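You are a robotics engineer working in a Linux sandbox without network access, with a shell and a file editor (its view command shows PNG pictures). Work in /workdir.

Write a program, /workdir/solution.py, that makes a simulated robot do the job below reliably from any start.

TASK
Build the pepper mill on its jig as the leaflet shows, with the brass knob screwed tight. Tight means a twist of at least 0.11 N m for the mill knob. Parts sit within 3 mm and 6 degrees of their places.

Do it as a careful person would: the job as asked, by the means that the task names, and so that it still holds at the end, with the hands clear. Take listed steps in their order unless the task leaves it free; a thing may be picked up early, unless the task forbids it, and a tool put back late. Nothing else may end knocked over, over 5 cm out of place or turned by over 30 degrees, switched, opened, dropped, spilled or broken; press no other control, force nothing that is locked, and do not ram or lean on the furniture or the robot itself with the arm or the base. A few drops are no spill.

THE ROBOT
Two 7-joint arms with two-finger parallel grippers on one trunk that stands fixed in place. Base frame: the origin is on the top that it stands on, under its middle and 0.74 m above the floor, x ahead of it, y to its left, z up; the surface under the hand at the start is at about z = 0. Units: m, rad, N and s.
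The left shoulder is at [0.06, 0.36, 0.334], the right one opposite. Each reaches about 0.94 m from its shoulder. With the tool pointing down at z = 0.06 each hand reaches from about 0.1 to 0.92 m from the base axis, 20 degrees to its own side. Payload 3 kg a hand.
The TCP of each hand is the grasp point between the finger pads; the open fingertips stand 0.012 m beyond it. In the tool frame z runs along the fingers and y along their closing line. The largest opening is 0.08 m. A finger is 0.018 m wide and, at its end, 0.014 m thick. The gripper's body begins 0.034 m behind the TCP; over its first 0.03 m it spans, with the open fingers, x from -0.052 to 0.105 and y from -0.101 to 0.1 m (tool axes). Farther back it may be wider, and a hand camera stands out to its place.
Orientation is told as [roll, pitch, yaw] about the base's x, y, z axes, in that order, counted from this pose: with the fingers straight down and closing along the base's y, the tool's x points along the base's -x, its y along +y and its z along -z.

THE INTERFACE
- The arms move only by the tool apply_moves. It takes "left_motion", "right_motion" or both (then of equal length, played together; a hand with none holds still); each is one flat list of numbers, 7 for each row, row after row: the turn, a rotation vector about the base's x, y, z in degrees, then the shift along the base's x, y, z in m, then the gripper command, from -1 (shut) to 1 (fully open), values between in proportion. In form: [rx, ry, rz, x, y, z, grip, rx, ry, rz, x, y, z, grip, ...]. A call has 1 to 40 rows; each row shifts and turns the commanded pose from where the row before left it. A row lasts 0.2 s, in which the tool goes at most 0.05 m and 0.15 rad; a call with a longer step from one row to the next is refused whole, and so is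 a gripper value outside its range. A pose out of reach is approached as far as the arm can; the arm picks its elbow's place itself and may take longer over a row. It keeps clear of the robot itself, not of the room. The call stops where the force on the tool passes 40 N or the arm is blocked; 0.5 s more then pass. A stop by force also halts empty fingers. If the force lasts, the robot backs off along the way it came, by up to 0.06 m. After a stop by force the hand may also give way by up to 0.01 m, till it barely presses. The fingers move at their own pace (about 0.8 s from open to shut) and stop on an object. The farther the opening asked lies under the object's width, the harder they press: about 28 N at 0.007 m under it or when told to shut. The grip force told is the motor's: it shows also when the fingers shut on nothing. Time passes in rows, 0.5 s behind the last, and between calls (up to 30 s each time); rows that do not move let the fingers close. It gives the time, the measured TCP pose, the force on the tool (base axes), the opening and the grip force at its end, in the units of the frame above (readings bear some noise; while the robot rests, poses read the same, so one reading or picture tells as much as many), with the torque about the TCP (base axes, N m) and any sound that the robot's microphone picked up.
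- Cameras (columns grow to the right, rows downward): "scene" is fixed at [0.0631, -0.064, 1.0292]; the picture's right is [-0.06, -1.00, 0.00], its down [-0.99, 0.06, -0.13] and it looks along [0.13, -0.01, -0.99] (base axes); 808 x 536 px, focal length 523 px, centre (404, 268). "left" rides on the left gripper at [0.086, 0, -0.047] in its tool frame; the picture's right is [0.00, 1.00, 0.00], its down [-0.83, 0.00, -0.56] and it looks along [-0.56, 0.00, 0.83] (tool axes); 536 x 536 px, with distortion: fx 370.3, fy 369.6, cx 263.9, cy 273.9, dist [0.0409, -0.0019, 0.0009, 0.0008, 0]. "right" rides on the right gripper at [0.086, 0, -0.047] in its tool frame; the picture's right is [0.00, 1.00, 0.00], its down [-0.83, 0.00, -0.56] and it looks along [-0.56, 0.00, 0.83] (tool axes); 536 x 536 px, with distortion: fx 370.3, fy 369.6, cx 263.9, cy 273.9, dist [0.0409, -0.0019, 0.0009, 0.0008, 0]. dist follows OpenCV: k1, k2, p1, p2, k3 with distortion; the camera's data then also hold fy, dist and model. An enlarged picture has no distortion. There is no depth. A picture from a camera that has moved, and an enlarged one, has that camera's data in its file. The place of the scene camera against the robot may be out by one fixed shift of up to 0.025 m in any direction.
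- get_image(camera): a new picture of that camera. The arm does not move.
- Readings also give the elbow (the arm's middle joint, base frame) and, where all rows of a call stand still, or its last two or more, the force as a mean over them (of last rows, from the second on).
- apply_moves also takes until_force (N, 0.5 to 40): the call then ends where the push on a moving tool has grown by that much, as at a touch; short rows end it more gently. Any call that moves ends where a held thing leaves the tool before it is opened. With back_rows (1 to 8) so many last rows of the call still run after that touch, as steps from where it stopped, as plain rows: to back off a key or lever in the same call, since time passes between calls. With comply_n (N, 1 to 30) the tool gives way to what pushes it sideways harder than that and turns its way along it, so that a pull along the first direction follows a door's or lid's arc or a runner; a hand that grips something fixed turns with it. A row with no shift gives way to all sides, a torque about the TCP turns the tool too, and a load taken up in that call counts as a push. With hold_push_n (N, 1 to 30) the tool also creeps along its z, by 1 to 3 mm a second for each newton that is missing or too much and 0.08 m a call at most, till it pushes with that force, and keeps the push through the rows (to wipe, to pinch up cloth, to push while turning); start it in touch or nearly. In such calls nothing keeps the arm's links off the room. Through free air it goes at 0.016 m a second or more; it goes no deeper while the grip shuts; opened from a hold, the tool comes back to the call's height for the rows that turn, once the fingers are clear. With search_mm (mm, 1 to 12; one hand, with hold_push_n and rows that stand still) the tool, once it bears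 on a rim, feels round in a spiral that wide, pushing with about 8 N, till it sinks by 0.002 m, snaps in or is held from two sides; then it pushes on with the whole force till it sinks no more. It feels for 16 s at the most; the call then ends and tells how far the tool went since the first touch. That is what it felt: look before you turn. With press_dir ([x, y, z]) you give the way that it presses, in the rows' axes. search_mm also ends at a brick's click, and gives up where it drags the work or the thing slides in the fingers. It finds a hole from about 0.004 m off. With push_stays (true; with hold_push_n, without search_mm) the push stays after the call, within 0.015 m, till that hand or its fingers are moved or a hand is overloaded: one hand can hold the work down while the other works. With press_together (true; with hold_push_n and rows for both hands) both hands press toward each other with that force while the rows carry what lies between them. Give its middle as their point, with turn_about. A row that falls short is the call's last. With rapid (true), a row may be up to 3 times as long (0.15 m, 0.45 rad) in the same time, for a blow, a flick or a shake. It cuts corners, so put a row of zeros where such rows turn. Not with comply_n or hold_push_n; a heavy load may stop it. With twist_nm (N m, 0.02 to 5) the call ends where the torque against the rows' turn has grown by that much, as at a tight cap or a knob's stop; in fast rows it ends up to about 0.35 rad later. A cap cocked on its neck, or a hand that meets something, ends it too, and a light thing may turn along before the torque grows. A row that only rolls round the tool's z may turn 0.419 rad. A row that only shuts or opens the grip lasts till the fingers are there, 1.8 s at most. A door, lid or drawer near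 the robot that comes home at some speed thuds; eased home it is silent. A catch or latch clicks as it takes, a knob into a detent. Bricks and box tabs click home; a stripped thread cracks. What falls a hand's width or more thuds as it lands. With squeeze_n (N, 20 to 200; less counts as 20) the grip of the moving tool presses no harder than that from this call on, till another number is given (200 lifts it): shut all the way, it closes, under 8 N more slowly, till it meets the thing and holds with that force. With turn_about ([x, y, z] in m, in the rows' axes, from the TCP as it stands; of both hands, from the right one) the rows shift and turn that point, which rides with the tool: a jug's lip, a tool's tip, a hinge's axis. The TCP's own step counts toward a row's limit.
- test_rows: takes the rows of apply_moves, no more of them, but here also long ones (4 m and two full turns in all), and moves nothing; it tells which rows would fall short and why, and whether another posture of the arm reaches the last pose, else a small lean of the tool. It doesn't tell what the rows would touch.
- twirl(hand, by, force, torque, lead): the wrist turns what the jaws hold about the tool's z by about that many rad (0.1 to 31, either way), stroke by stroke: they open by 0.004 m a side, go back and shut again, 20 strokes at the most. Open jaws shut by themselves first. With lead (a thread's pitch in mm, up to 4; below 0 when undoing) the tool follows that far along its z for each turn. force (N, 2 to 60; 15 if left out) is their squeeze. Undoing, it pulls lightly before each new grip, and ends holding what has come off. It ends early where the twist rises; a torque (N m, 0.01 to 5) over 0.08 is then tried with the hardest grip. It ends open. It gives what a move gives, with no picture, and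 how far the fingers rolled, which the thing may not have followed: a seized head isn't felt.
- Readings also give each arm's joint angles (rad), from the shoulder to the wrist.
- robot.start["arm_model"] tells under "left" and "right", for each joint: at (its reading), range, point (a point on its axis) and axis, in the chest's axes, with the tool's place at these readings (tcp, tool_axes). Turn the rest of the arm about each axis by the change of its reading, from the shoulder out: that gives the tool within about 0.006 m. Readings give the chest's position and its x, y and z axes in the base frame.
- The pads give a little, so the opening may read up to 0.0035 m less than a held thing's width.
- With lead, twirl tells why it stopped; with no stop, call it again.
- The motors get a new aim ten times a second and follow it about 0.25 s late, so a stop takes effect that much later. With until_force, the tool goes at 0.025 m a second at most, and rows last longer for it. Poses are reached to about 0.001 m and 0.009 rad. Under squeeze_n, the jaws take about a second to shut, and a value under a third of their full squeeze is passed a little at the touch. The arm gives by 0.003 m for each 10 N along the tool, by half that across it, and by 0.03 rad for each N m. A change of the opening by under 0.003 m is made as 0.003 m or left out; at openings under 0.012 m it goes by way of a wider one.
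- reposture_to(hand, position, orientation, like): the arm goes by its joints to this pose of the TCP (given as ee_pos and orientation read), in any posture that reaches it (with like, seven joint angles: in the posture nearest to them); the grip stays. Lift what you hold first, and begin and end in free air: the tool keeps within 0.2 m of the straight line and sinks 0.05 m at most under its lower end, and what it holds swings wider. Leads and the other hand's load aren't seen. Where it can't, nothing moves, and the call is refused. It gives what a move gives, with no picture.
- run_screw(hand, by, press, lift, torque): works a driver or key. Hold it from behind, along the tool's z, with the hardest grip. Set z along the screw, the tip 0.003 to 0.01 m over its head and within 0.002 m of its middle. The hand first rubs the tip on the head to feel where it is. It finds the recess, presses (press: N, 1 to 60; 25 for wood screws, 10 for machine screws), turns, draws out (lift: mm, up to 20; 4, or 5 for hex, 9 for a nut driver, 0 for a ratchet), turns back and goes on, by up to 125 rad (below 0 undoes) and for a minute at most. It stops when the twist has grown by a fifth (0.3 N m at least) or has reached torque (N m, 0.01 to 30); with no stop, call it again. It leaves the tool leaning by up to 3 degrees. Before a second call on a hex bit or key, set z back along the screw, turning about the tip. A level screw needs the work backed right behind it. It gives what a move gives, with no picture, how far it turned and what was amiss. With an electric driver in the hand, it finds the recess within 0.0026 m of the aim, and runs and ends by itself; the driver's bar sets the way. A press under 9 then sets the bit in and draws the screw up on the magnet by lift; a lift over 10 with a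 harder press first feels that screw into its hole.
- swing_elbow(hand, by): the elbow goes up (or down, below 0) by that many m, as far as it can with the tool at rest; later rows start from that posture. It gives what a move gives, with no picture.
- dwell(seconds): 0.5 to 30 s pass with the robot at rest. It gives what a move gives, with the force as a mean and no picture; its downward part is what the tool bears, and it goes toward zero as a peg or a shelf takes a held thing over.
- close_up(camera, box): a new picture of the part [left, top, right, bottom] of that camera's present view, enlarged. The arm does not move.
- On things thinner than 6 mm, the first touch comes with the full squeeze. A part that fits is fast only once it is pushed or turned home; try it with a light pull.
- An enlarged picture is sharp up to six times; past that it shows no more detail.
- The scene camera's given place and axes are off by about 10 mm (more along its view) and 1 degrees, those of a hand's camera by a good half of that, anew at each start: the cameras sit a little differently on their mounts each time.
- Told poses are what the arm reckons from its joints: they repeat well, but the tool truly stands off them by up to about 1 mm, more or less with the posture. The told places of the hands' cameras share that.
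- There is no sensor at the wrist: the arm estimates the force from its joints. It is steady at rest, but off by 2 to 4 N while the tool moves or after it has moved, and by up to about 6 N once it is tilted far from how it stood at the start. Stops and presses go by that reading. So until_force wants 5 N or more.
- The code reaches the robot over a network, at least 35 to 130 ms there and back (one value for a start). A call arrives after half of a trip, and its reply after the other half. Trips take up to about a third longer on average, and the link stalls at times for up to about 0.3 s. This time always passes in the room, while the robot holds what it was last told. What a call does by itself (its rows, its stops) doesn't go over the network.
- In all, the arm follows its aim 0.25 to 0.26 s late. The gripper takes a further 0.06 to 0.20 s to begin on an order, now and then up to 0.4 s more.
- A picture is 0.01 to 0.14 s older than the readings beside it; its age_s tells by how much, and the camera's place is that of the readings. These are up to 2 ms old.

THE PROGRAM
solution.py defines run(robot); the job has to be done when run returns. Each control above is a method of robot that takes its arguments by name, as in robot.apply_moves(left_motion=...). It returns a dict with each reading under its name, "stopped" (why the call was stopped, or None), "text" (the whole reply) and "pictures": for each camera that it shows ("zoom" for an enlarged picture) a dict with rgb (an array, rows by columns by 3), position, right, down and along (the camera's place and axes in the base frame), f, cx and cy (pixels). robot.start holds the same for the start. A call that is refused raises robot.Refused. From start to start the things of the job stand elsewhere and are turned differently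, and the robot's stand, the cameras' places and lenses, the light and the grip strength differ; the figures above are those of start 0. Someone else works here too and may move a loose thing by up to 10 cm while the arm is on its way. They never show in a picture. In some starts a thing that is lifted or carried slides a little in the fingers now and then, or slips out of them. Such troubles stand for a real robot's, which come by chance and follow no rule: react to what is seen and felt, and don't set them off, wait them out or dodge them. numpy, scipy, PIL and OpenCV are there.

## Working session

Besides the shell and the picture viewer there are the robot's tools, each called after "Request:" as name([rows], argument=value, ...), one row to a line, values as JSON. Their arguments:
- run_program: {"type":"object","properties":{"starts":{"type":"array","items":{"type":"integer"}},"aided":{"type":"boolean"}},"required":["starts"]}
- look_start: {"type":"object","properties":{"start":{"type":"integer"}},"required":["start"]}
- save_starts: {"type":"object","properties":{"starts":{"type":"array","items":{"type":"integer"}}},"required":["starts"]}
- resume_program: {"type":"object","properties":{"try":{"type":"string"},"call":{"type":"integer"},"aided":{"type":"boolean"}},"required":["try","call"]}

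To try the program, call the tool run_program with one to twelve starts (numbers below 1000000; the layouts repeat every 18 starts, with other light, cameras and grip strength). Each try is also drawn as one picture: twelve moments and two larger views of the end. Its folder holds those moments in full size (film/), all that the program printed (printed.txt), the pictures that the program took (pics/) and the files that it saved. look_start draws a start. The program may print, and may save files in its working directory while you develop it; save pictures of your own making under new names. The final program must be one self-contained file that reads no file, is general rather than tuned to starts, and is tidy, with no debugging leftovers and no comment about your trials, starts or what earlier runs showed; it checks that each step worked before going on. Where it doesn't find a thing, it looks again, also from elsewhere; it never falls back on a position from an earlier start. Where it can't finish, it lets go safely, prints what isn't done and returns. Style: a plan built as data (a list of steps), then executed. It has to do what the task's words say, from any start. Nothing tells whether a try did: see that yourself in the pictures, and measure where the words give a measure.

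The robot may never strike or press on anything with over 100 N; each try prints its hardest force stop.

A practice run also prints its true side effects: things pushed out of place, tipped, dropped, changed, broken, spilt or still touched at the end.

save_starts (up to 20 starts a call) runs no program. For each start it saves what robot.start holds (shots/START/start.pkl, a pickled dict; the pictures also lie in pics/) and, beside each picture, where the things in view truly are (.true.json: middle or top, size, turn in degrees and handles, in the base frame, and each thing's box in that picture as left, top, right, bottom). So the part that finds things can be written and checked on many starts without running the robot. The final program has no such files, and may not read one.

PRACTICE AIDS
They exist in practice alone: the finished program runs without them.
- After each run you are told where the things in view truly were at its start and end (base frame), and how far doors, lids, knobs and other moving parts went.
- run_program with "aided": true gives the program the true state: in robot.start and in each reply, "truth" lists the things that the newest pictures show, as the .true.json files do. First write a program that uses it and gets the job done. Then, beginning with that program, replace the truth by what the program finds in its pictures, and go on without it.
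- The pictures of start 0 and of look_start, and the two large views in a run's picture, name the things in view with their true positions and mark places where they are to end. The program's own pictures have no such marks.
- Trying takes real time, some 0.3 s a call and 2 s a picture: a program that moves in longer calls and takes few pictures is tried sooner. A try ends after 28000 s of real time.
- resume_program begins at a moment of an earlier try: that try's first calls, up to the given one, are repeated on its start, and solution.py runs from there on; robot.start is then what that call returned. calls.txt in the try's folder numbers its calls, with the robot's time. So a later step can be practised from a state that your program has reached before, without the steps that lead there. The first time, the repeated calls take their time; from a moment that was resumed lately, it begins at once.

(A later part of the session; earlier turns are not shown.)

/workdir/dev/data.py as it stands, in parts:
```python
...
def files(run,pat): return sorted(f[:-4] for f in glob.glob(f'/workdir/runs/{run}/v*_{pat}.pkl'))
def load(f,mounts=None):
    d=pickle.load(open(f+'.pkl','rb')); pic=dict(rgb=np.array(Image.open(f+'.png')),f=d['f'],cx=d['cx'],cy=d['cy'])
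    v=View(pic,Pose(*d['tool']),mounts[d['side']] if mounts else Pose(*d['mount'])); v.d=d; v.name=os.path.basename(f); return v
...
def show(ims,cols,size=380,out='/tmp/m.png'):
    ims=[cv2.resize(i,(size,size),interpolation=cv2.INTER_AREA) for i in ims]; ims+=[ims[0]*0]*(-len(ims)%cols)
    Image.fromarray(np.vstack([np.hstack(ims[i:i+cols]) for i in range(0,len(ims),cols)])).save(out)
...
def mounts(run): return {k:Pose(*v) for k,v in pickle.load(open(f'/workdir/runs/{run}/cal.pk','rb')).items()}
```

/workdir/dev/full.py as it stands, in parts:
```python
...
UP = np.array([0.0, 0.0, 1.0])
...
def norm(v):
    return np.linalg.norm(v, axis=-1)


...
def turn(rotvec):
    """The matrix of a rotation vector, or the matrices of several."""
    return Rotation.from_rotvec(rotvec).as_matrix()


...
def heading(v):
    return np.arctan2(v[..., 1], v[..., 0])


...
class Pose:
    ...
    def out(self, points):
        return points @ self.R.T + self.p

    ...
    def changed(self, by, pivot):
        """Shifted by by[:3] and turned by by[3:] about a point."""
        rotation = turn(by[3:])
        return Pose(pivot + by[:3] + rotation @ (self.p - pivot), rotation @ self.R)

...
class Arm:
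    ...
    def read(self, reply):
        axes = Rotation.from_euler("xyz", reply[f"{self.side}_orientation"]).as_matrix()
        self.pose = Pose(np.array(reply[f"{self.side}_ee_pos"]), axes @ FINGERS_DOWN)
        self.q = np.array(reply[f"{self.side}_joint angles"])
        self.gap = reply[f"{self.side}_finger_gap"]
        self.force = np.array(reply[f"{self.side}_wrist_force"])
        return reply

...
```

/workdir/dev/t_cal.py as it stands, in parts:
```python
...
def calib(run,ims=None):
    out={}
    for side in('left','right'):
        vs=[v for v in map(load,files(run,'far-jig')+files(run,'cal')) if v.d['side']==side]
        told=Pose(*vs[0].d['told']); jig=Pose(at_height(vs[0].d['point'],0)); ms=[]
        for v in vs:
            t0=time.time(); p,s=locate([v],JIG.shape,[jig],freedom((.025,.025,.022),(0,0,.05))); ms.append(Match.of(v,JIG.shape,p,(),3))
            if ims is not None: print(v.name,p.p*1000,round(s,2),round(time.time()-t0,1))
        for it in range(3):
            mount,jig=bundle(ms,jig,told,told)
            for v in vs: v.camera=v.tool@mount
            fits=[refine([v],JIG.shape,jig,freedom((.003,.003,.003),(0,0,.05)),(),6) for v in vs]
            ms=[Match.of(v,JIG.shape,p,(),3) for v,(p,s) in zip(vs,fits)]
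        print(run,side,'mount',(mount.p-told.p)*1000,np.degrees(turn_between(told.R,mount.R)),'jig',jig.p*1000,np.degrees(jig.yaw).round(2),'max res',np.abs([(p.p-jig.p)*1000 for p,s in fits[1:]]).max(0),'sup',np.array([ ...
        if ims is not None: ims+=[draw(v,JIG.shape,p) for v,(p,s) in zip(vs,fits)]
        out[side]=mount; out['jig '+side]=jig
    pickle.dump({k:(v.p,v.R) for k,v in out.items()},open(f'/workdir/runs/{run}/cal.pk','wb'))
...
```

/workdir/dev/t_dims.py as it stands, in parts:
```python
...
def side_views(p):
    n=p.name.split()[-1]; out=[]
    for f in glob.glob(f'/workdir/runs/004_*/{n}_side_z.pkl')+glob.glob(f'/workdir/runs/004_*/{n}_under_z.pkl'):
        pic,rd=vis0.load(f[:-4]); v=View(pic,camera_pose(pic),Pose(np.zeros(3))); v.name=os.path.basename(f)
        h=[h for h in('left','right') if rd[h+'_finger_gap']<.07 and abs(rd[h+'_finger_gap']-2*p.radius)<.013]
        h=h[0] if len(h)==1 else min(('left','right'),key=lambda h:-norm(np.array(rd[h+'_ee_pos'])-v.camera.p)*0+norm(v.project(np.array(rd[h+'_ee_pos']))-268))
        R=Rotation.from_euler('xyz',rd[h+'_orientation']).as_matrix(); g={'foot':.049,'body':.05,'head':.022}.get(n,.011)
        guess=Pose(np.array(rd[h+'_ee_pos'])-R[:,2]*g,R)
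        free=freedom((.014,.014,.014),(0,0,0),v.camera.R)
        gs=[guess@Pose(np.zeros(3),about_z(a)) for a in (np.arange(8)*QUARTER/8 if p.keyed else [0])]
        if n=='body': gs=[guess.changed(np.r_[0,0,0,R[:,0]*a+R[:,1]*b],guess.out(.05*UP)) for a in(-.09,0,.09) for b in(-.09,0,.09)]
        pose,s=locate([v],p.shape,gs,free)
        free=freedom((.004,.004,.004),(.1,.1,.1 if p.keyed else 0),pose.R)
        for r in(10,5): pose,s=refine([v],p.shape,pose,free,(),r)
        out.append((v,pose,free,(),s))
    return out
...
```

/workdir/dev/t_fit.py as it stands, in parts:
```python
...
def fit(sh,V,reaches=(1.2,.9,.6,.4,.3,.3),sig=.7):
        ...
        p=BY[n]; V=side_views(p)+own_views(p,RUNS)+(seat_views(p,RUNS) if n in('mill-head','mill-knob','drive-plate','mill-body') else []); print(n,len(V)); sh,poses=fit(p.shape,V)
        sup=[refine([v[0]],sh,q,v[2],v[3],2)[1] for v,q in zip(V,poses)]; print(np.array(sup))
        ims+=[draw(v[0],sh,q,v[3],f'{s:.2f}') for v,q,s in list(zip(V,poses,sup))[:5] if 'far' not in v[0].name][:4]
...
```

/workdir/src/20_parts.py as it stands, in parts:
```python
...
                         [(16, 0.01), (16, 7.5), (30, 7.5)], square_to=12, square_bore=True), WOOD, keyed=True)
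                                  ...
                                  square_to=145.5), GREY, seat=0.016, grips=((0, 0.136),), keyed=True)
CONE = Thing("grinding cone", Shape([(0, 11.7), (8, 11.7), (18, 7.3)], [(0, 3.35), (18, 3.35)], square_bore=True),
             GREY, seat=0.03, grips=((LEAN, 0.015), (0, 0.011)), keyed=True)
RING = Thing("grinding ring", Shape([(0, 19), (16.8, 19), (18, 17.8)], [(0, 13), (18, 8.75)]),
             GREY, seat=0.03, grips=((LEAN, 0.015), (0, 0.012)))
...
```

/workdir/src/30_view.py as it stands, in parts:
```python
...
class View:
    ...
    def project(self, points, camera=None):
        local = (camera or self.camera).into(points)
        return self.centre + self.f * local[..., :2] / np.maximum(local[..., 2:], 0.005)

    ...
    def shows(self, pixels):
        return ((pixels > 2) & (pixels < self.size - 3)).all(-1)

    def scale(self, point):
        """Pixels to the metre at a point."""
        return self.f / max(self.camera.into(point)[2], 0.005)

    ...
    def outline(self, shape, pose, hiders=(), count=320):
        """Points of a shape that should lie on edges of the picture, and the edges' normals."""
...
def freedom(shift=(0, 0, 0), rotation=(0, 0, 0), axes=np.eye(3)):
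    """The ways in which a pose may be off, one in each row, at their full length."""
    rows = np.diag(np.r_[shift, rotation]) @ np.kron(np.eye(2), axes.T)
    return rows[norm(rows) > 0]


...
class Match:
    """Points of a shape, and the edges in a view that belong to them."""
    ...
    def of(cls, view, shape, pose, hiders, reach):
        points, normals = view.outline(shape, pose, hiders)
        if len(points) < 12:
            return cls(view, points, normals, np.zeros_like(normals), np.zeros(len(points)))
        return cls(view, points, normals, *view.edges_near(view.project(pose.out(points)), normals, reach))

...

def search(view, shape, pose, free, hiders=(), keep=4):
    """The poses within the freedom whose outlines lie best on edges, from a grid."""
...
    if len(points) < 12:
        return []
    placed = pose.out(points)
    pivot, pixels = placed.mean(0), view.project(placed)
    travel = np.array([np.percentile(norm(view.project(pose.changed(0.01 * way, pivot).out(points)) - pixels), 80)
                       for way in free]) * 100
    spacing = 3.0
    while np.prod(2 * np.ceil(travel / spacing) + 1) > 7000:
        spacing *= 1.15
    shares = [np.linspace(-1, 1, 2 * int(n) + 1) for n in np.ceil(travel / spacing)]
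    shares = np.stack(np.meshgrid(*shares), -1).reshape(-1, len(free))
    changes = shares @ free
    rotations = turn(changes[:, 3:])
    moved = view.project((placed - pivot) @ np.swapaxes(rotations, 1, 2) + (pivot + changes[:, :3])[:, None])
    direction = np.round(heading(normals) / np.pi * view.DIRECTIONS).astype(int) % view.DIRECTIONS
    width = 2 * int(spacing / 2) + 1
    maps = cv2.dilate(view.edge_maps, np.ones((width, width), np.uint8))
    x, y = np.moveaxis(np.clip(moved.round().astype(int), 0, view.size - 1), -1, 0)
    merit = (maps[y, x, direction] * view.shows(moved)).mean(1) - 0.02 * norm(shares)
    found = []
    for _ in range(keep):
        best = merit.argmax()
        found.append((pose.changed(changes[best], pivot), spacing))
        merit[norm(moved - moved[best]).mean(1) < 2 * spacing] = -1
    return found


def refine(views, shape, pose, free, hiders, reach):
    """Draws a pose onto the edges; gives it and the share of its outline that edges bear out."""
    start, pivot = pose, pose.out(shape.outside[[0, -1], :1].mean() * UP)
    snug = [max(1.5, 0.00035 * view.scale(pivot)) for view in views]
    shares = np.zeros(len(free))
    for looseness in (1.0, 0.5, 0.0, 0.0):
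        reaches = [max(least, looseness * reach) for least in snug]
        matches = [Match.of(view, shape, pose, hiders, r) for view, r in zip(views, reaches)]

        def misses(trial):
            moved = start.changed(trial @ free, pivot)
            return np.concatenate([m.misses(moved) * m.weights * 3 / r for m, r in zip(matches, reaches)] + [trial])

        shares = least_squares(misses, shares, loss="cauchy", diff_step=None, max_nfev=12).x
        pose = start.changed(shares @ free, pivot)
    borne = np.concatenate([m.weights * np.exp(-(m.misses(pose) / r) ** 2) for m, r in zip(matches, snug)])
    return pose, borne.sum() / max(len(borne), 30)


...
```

View /tmp/m.png

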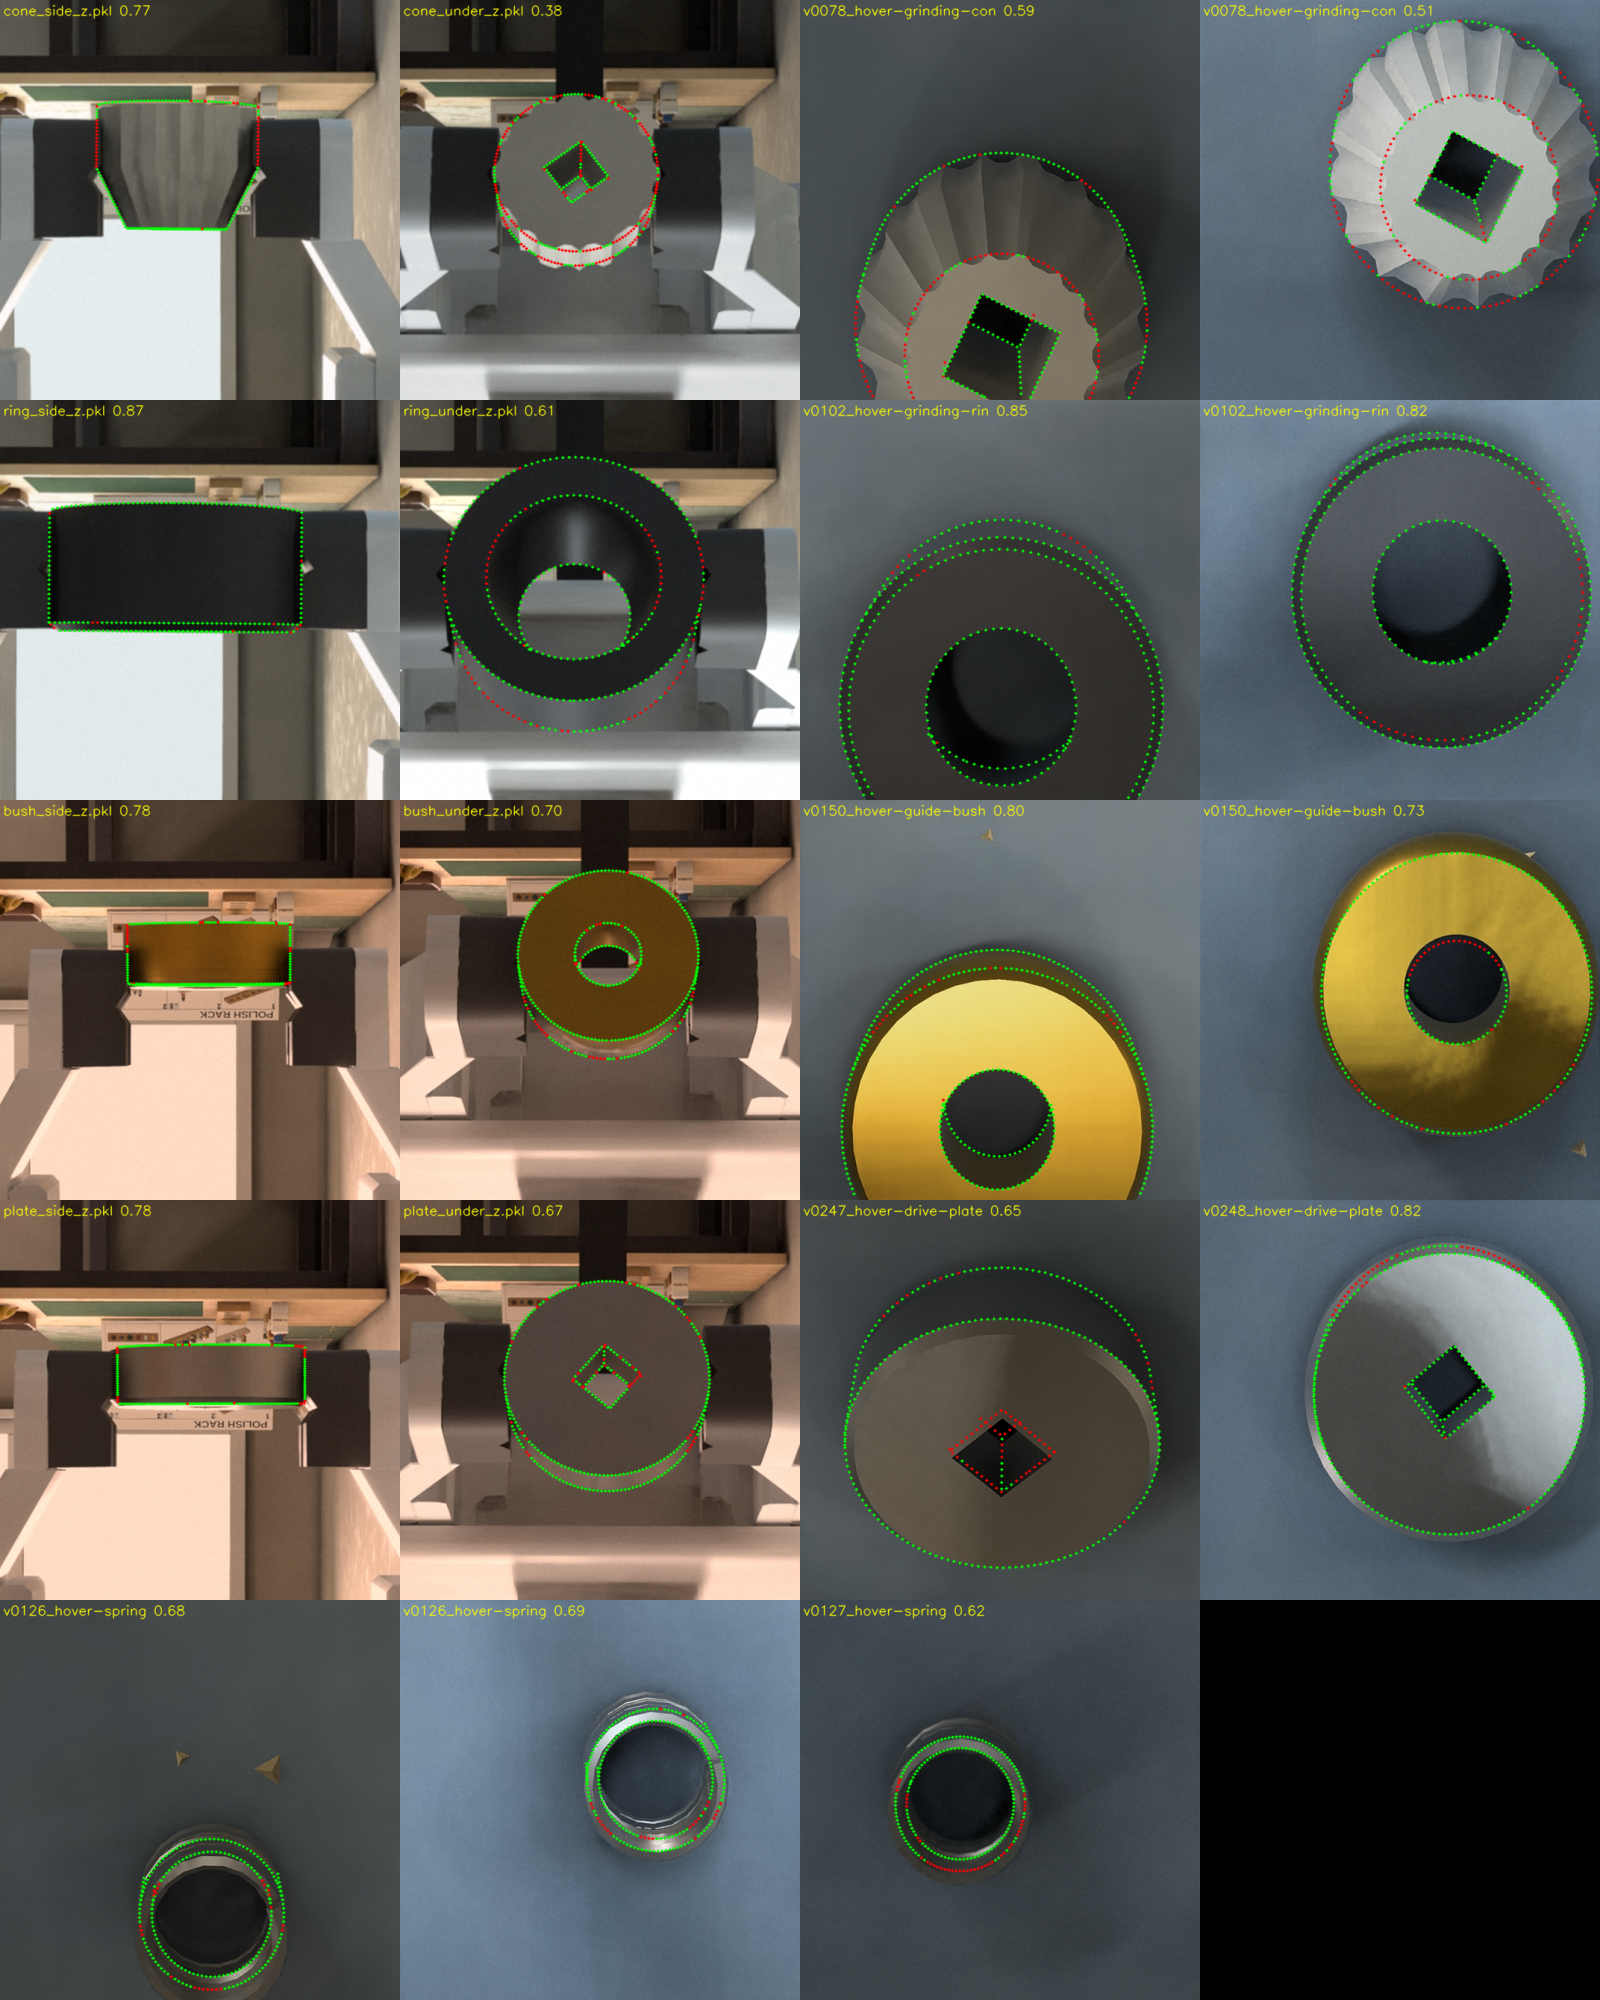

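```bash
cd /workdir/dev; python3 - <<'E'
s=open('/workdir/src/20_parts.py').read()
s=s.replace("[(0, 11.7), (8, 11.7), (18, 7.3)]","[(0, 11.6), (9, 11.6), (18, 7.2)]").replace("[(0, 13), (18, 8.75)]","[(0, 12.9), (9, 12.9), (18, 8.75)]")
open('/workdir/src/20_parts.py','w').write(s)
s=open('/workdir/src/30_view.py').read()
a=s.index("def search("); b=s.index("def refine(")
s=s[:a]+'''def search(view, shape, pose, free, hiders, keep):
    """The poses within the freedom whose outlines lie best on edges, from ever finer grids."""
    points, normals = view.outline(shape, pose, hiders, count=200)
    if len(points) < 12:
        return []
    placed = pose.out(points)
    pivot, pixels = placed.mean(0), view.project(placed)
    nudged = np.array([view.project(pose.changed(0.01 * way, pivot).out(points)) for way in free])
    travel = 100 * np.percentile(norm(nudged - pixels), 80, axis=1)
    spacing = 2.5
    while np.prod(2 * np.ceil(travel / spacing) + 1) > 7000:
        spacing *= 1.1
    steps = np.ceil(travel / spacing)
    shares = np.stack(np.meshgrid(*(np.arange(-n, n + 1) / n for n in steps)), -1).reshape(-1, len(free))
    changes = shares @ free
    moved = view.project((placed - pivot) @ np.swapaxes(turn(changes[:, 3:]), 1, 2)
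                         + (pivot + changes[:, :3])[:, None])
    direction = np.round(heading(normals) / np.pi * view.DIRECTIONS).astype(int) % view.DIRECTIONS
    maps = cv2.dilate(view.edge_maps, np.ones((2 * int(spacing / 2) + 1,) * 2, np.uint8))
    x, y = np.moveaxis(np.clip(moved.round().astype(int), 0, view.size - 1), -1, 0)
    shown = view.shows(moved)
    merit = (maps[y, x, direction] * shown).sum(1) / np.maximum(shown.sum(1), 0.7 * len(points))
    merit -= 0.02 * norm(shares)
    found = []
    for _ in range(keep):
        best = merit.argmax()
        near = pose.changed(changes[best], pivot)
        finer = spacing > 4 and steps.max() > 2
        found += search(view, shape, near, free * np.minimum(1.3 / steps, 1)[:, None], hiders, 1) if finer else [near]
        merit[norm(moved - moved[best]).mean(1) < 1.5 * spacing] = -1
    return found


'''+s[b:]
a=s.index("def refine(")
s=s[:a]+'''def refine(view, shape, pose, free, hiders=()):
    """Draws a pose onto the edges; gives it and the share of its outline that edges bear out."""
    start, pivot = pose, pose.out(shape.height / 2 * UP)
    snug = max(1.5, 0.0003 * view.scale(pivot))
    shares = np.zeros(len(free))
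    for reach in (snug + 2.5, snug, snug):
        match = Match.of(view, shape, pose, hiders, reach)

        def misses(trial):
            return np.r_[match.misses(start.changed(trial @ free, pivot)) * match.weights * 3 / reach, trial]

        shares = least_squares(misses, shares, loss="cauchy", max_nfev=10).x
        pose = start.changed(shares @ free, pivot)
    borne = match.weights * np.exp(-(match.misses(pose) / snug) ** 2)
    return pose, borne.sum() / max(len(borne), 60)


def locate(view, shape, guesses, free, hiders=(), keep=4):
    """The best fit of a shape within the freedom around some guesses, and its support."""
    fits = [refine(view, shape, pose, free, hiders)
            for guess in guesses for pose in search(view, shape, guess, free, hiders, keep)]
    return max(fits, key=lambda fit: fit[1], default=(guesses[0], 0.0))


'''
open('/workdir/src/30_view.py','w').write(s)
import re
for f in('t_cal.py','t_dims.py','t_fit.py'):
    s=open(f).read()
    s=s.replace('locate([v],','locate(v,').replace("refine([v],JIG.shape,jig,freedom((.003,.003,.003),(0,0,.05)),(),6)","locate(v,JIG.shape,[jig],freedom((.002,.002,.003),(0,0,.02)),keep=1)").replace("refine([v],p.shape,pose,free,(),r)","refine(v,p.shape,pose,free)").replace("refine([v[0]],sh,q,v[2],v[3],2)","refine(v[0],sh,q,v[2],v[3])")
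    open(f,'w').write(s)
E
./build.sh; cat > /tmp/t.py <<'E'
import sys; sys.path.insert(0,'/workdir/dev')
from data import *
ims=[]
for run in('010_start1','010_start3','010_start11'):
    M=mounts(run)
    for pat in('hover-spring','held-spring','tip-grinding-ring','tip-drive-plate'):
        for f in files(run,pat):
            v=load(f,M); g=np.sqrt(v.rgb.astype(float)); lo,hi=np.percentile(g,[.5,99]); ims.append(np.clip((g-lo)/(hi-lo)*255,0,255).astype(np.uint8)); print(v.name,v.scale(v.d['point'])/1000)
show(ims[:8],4,480)
E
python3 /tmp/t.py
```

```text
v0126_hover-spring 15.6505256669292
v0133_held-spring 29.360277633520308
v0111_tip-grinding-ring 20.059695769358385
v0256_tip-drive-plate 28.25108215812991
v0126_hover-spring 14.701199220334424
v0133_held-spring 25.604200809987436
v0111_tip-grinding-ring 18.07742262461948
v0257_tip-drive-plate 18.10142935696479
v0127_hover-spring 14.771946673290007
v0134_held-spring 25.34369214445733
v0112_tip-grinding-ring 18.43093420577865
```

View /tmp/m.png

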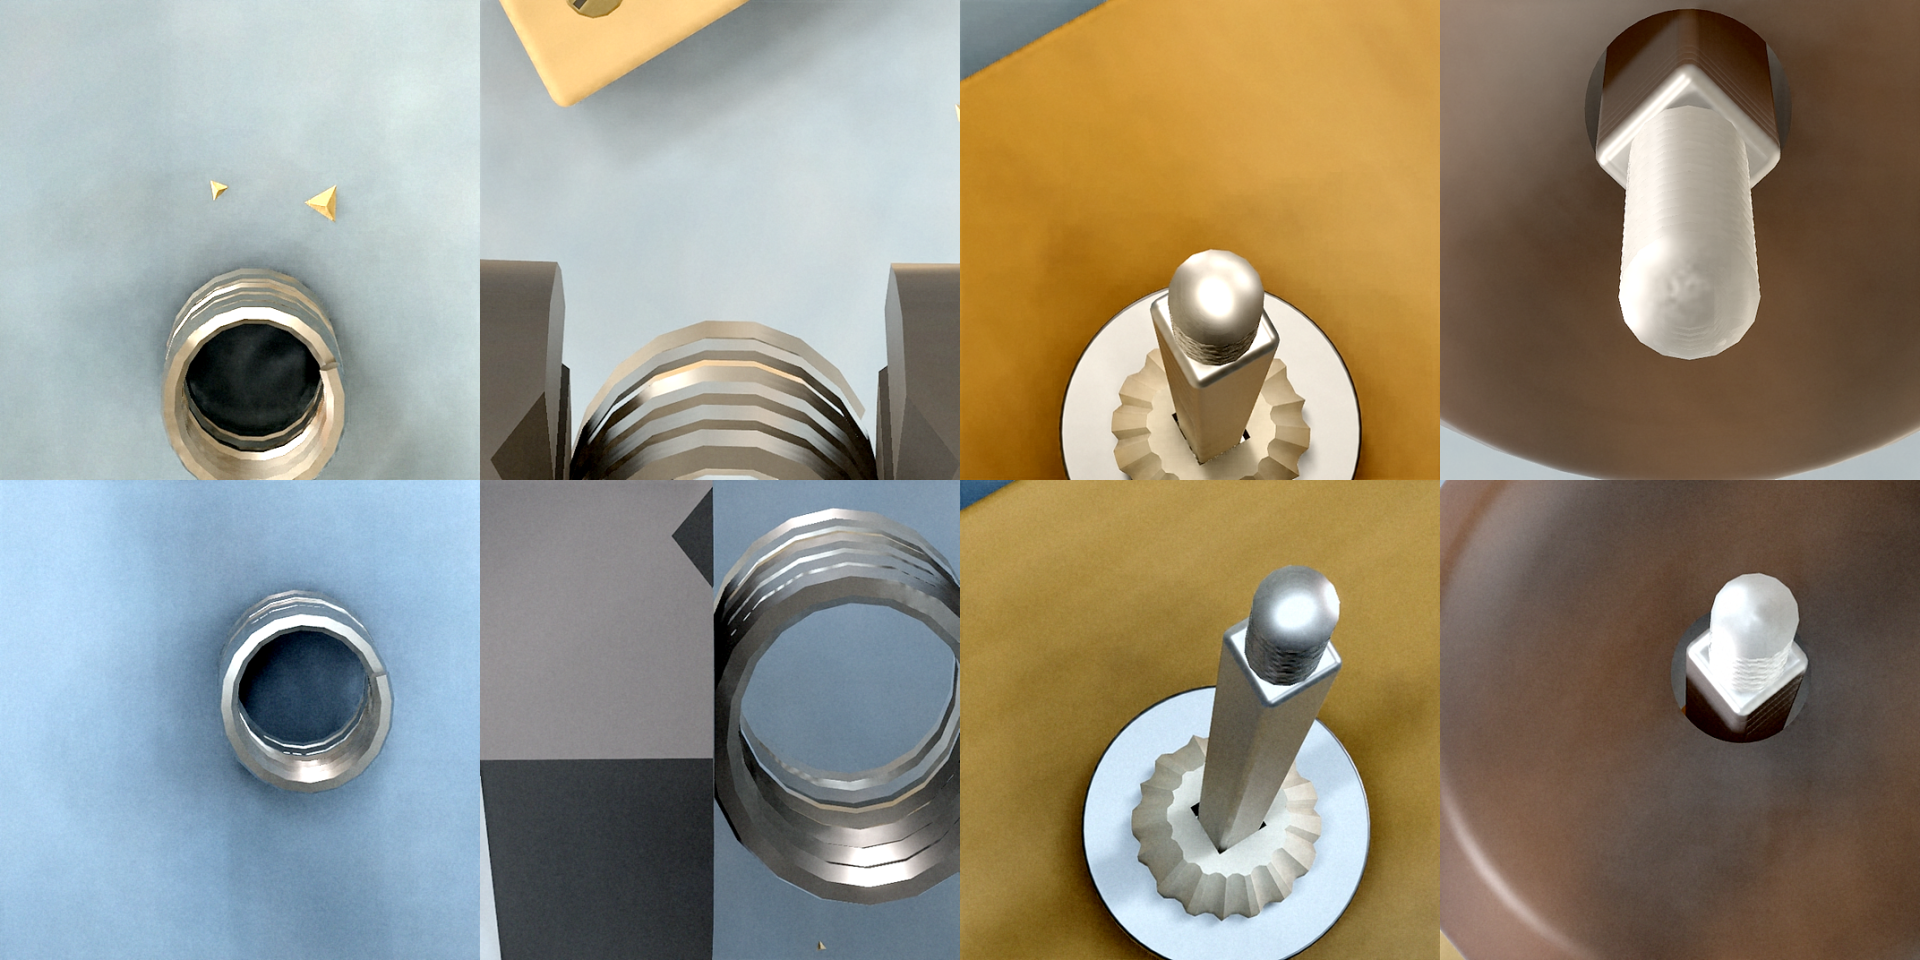

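```bash
cd /workdir && cat src/10_head.py src/20_parts.py
```

```text
"""Builds the pepper mill on its jig, in the order of the leaflet.

The hand cameras are calibrated on the jig and find the parts by fitting their
shapes to the pictures. Every path is simulated against a model of the table
before it is driven. PLAN, at the end of the file, lists the steps.
Lengths are in m, angles in rad, forces in N.
"""
import itertools
from dataclasses import dataclass, field
from functools import cached_property

import cv2
import numpy as np
from scipy.optimize import least_squares
from scipy.spatial.transform import Rotation

UP = np.array([0.0, 0.0, 1.0])
FINGERS_DOWN = np.diag([-1.0, 1.0, -1.0])
QUARTER = np.pi / 2


class Trouble(Exception):
    """A step has gone wrong in a way that another attempt may mend."""


class Unfinished(Exception):
    """The job can't be finished."""


# ---------------------------------------------------------------- geometry

def norm(v):
    return np.linalg.norm(v, axis=-1)


def unit(v):
    return v / np.maximum(norm(v), 1e-12)[..., None]


def turn(rotvec):
    """The matrix of a rotation vector, or the matrices of several."""
    return Rotation.from_rotvec(rotvec).as_matrix()


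def turn_between(start, end):
    """The rotation vector that takes one set of axes to another."""
    return Rotation.from_matrix(end @ np.swapaxes(start, -1, -2)).as_rotvec()


def about_z(angle):
    return turn(np.multiply.outer(angle, UP))


def tool_axes(yaw, lean=0.0):
    """Axes of a hand that points down; a positive lean raises its camera."""
    return about_z(yaw) @ turn(np.multiply.outer(lean, [0.0, 1.0, 0.0])) @ FINGERS_DOWN


def heading(v):
    return np.arctan2(v[..., 1], v[..., 0])


def wrap(angle, period=2 * np.pi):
    return (angle + period / 2) % period - period / 2


def nearest_rotation(matrix):
    u, _, vt = np.linalg.svd(matrix)
    return u @ vt


def righting(axis):
    """The shortest rotation that brings an axis to point up."""
    side = np.cross(axis, UP)
    if norm(side) < 1e-9:
        return np.eye(3) if axis[2] > 0 else turn([np.pi, 0.0, 0.0])
    return turn(unit(side) * np.arctan2(norm(side), axis[2]))


@dataclass
class Pose:
    """An origin and three axes, which are the columns of R."""
    p: np.ndarray
    R: np.ndarray = field(default_factory=lambda: np.eye(3))

    def __matmul__(self, other):
        return Pose(self.p + self.R @ other.p, self.R @ other.R)

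    def inverse(self):
        return Pose(-self.R.T @ self.p, self.R.T)

    def out(self, points):
        return points @ self.R.T + self.p

    def into(self, points):
        return (points - self.p) @ self.R

    def shifted(self, by):
        return Pose(self.p + by, self.R)

    def changed(self, by, pivot):
        """Shifted by by[:3] and turned by by[3:] about a point."""
        rotation = turn(by[3:])
        return Pose(pivot + by[:3] + rotation @ (self.p - pivot), rotation @ self.R)

    def raised(self, by):
        return self.shifted(by * UP)

    @property
    def axis(self):
        return self.R[:, 2]

    @property
    def tilt(self):
        return np.arccos(np.clip(self.R[2, 2], -1, 1))

    @property
    def yaw(self):
        return heading((righting(self.axis) @ self.R)[:, 0])


# -------------------------------------------------------------- the things

LEAN = np.radians(42)
BOSS_HEIGHT, SHOULDER_HEIGHT, TIP_HEIGHT = 0.03, 0.1615, 0.1765


class Shape:
    """A solid made by sweeping a profile round the z axis, in a circle or a square.

    The outside and the bore are lists of (height, radius) in mm from the bottom
    up. The outside is square up to a height, and may be longer along y there.
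    """
    SIDES = 48

    def __init__(self, outside, bore=(), square_to=-1.0, square_bore=False, stretch=1.0):
        self.outside = np.array(outside, float) / 1000
        self.bore = np.array(bore or [(outside[0][0], 0.01), (outside[-1][0], 0.01)], float) / 1000
        self.square_to, self.square_bore, self.stretch = square_to / 1000, square_bore, stretch
        self.height = self.outside[-1, 0]
        angles = np.arange(self.SIDES) * 2 * np.pi / self.SIDES
        circle = np.c_[np.cos(angles), np.sin(angles)]
        square = circle / np.abs(circle).max(1, keepdims=True)
        rings = [(z, r * (square * [1, stretch] if z <= self.square_to else circle)) for z, r in self.outside]
        rings += [(z, r * (square if square_bore else circle)) for z, r in self.bore[::-1]]
        self.corners = grid = np.array([np.c_[xy, np.full(self.SIDES, z)] for z, xy in rings])
        self.radius = norm(grid[..., :2]).max()
        onward, around = np.roll(grid, -1, 0), np.roll(grid, -1, 1)
        faces = unit(np.cross(around - onward, np.roll(around, -1, 0) - grid))
        self.edges = np.stack([np.vstack([grid, grid]), np.vstack([around, onward])], 2).reshape(-1, 2, 3)
        beside = np.vstack([np.roll(faces, 1, 0), np.roll(faces, 1, 1)])
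        self.faces = np.stack([np.vstack([faces, faces]), beside], 2).reshape(-1, 2, 3)
        self.sharp = (self.faces[:, 0] * self.faces[:, 1]).sum(1) < np.cos(np.radians(40))

    def radius_at(self, height):
        return np.interp(height, *self.outside.T)

    def contains(self, points, skin=0.0002):
        x, y, z = np.abs(points[..., 0]), np.abs(points[..., 1]), points[..., 2]
        out = np.where(z <= self.square_to, np.maximum(x, y / self.stretch), np.hypot(x, y))
        inner = np.maximum(x, y) if self.square_bore else np.hypot(x, y)
        solid = (z > self.outside[0, 0] + skin) & (z < self.height - skin)
        for level in (z - skin, z + skin):
            solid &= out < self.radius_at(level) - skin
            solid &= inner > np.interp(level, *self.bore.T, left=-1, right=-1) + skin
        return solid


@dataclass(frozen=True, eq=False)
class Thing:
    name: str
    shape: Shape
    warmth: tuple       # the range of its log(red / blue), less that of the table
    seat: float = 0.0   # how high its bottom is in the finished mill
    grips: tuple = ()   # (lean, height of the TCP over its bottom), the best first
    keyed: bool = False

    @property
    def height(self):
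        return self.shape.height

    @property
    def radius(self):
        return self.shape.radius


GREY, WOOD, BRASS = (-0.1, 0.7), (0.4, 1.6), (1.0, 4.0)
JIG = Thing("jig", Shape([(0, 60), (12, 60), (12.01, 18.9), (30, 18.9)],
                         [(16, 0.01), (16, 7.5), (30, 7.5)], square_to=12, square_bore=True), WOOD, keyed=True)
HOLDER = Thing("shaft's holder", Shape([(0, 18), (20, 18)], [(6, 0.01), (6, 7.5), (20, 7.5)],
                                       square_to=20, square_bore=True, stretch=1.95), WOOD, keyed=True)
SHAFT = Thing("mill shaft", Shape([(0, 7), (13.6, 7), (14, 6.6), (14, 3), (145.5, 3), (145.51, 2.5), (159.3, 2.5), (160.5, 1.3)],
                                  square_to=145.5), GREY, seat=0.016, grips=((0, 0.136),), keyed=True)
CONE = Thing("grinding cone", Shape([(0, 11.6), (9, 11.6), (18, 7.2)], [(0, 3.35), (18, 3.35)], square_bore=True),
             GREY, seat=0.03, grips=((LEAN, 0.015), (0, 0.011)), keyed=True)
RING = Thing("grinding ring", Shape([(0, 19), (16.8, 19), (18, 17.8)], [(0, 12.9), (9, 12.9), (18, 8.75)]),
             GREY, seat=0.03, grips=((LEAN, 0.015), (0, 0.012)))
SPRING = Thing("spring", Shape([(0, 6.5), (14, 6.5)], [(0, 4.7), (14, 4.7)]),
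               GREY, seat=0.048, grips=((LEAN, 0.015), (0, 0.011)))
BUSH = Thing("guide bush", Shape([(0, 13), (8.5, 13), (9.5, 12)], [(0, 4.75), (9.5, 4.75)]),
             BRASS, seat=0.062, grips=((LEAN, 0.015), (0, 0.011)))
FOOT = Thing("mill foot",
             Shape([(0, 27.7), (1.3, 28.8), (12, 28.8), (26, 26.6), (30, 27.1), (39, 25.5), (52, 25.3),
                    (52, 18.8), (59, 18.8), (60, 17.8)], [(0, 20.7), (1.3, 19.5), (36.5, 19.5), (36.5, 13.9), (60, 13.9)]),
             WOOD, seat=0.012, grips=((LEAN, 0.051),))
BODY = Thing("mill body",
             Shape([(0, 25.5), (8.7, 25.5), (19.8, 22), (29.5, 20.5), (37.8, 20.9), (48.3, 22.3), (57, 24.9), (60, 25.4)],
                   [(0, 19.5), (8.7, 19.5), (8.7, 13.9), (60, 13.9)]),
             WOOD, seat=0.064, grips=((LEAN, 0.04),))
HEAD = Thing("mill head",
             Shape([(0, 12.5), (1, 13.4), (7, 13.4), (7, 23.9), (13.5, 27.4), (26.5, 27.4), (35.4, 22.3), (38.5, 15.8)],
                   [(0, 6.1), (1.8, 4.75), (38.5, 4.75)]),
             WOOD, seat=0.117, grips=((LEAN, 0.021), (0, 0.028)))
PLATE = Thing("drive plate", Shape([(0, 15), (7.7, 15), (8.5, 14.2)], [(0, 3.35), (8.5, 3.35)], square_bore=True),
              GREY, seat=0.1555, grips=((0, 0.011), (LEAN, 0.015)), keyed=True)
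KNOB = Thing("mill knob", Shape([(0, 8.1), (3, 8.1), (5, 10.9), (15.5, 10.9), (16.5, 10.4), (19.8, 7), (20.5, 5)]),
             BRASS, seat=0.164, grips=((0, 0.0135),))
PARTS = (SHAFT, CONE, RING, SPRING, BUSH, FOOT, BODY, HEAD, PLATE, KNOB)
```

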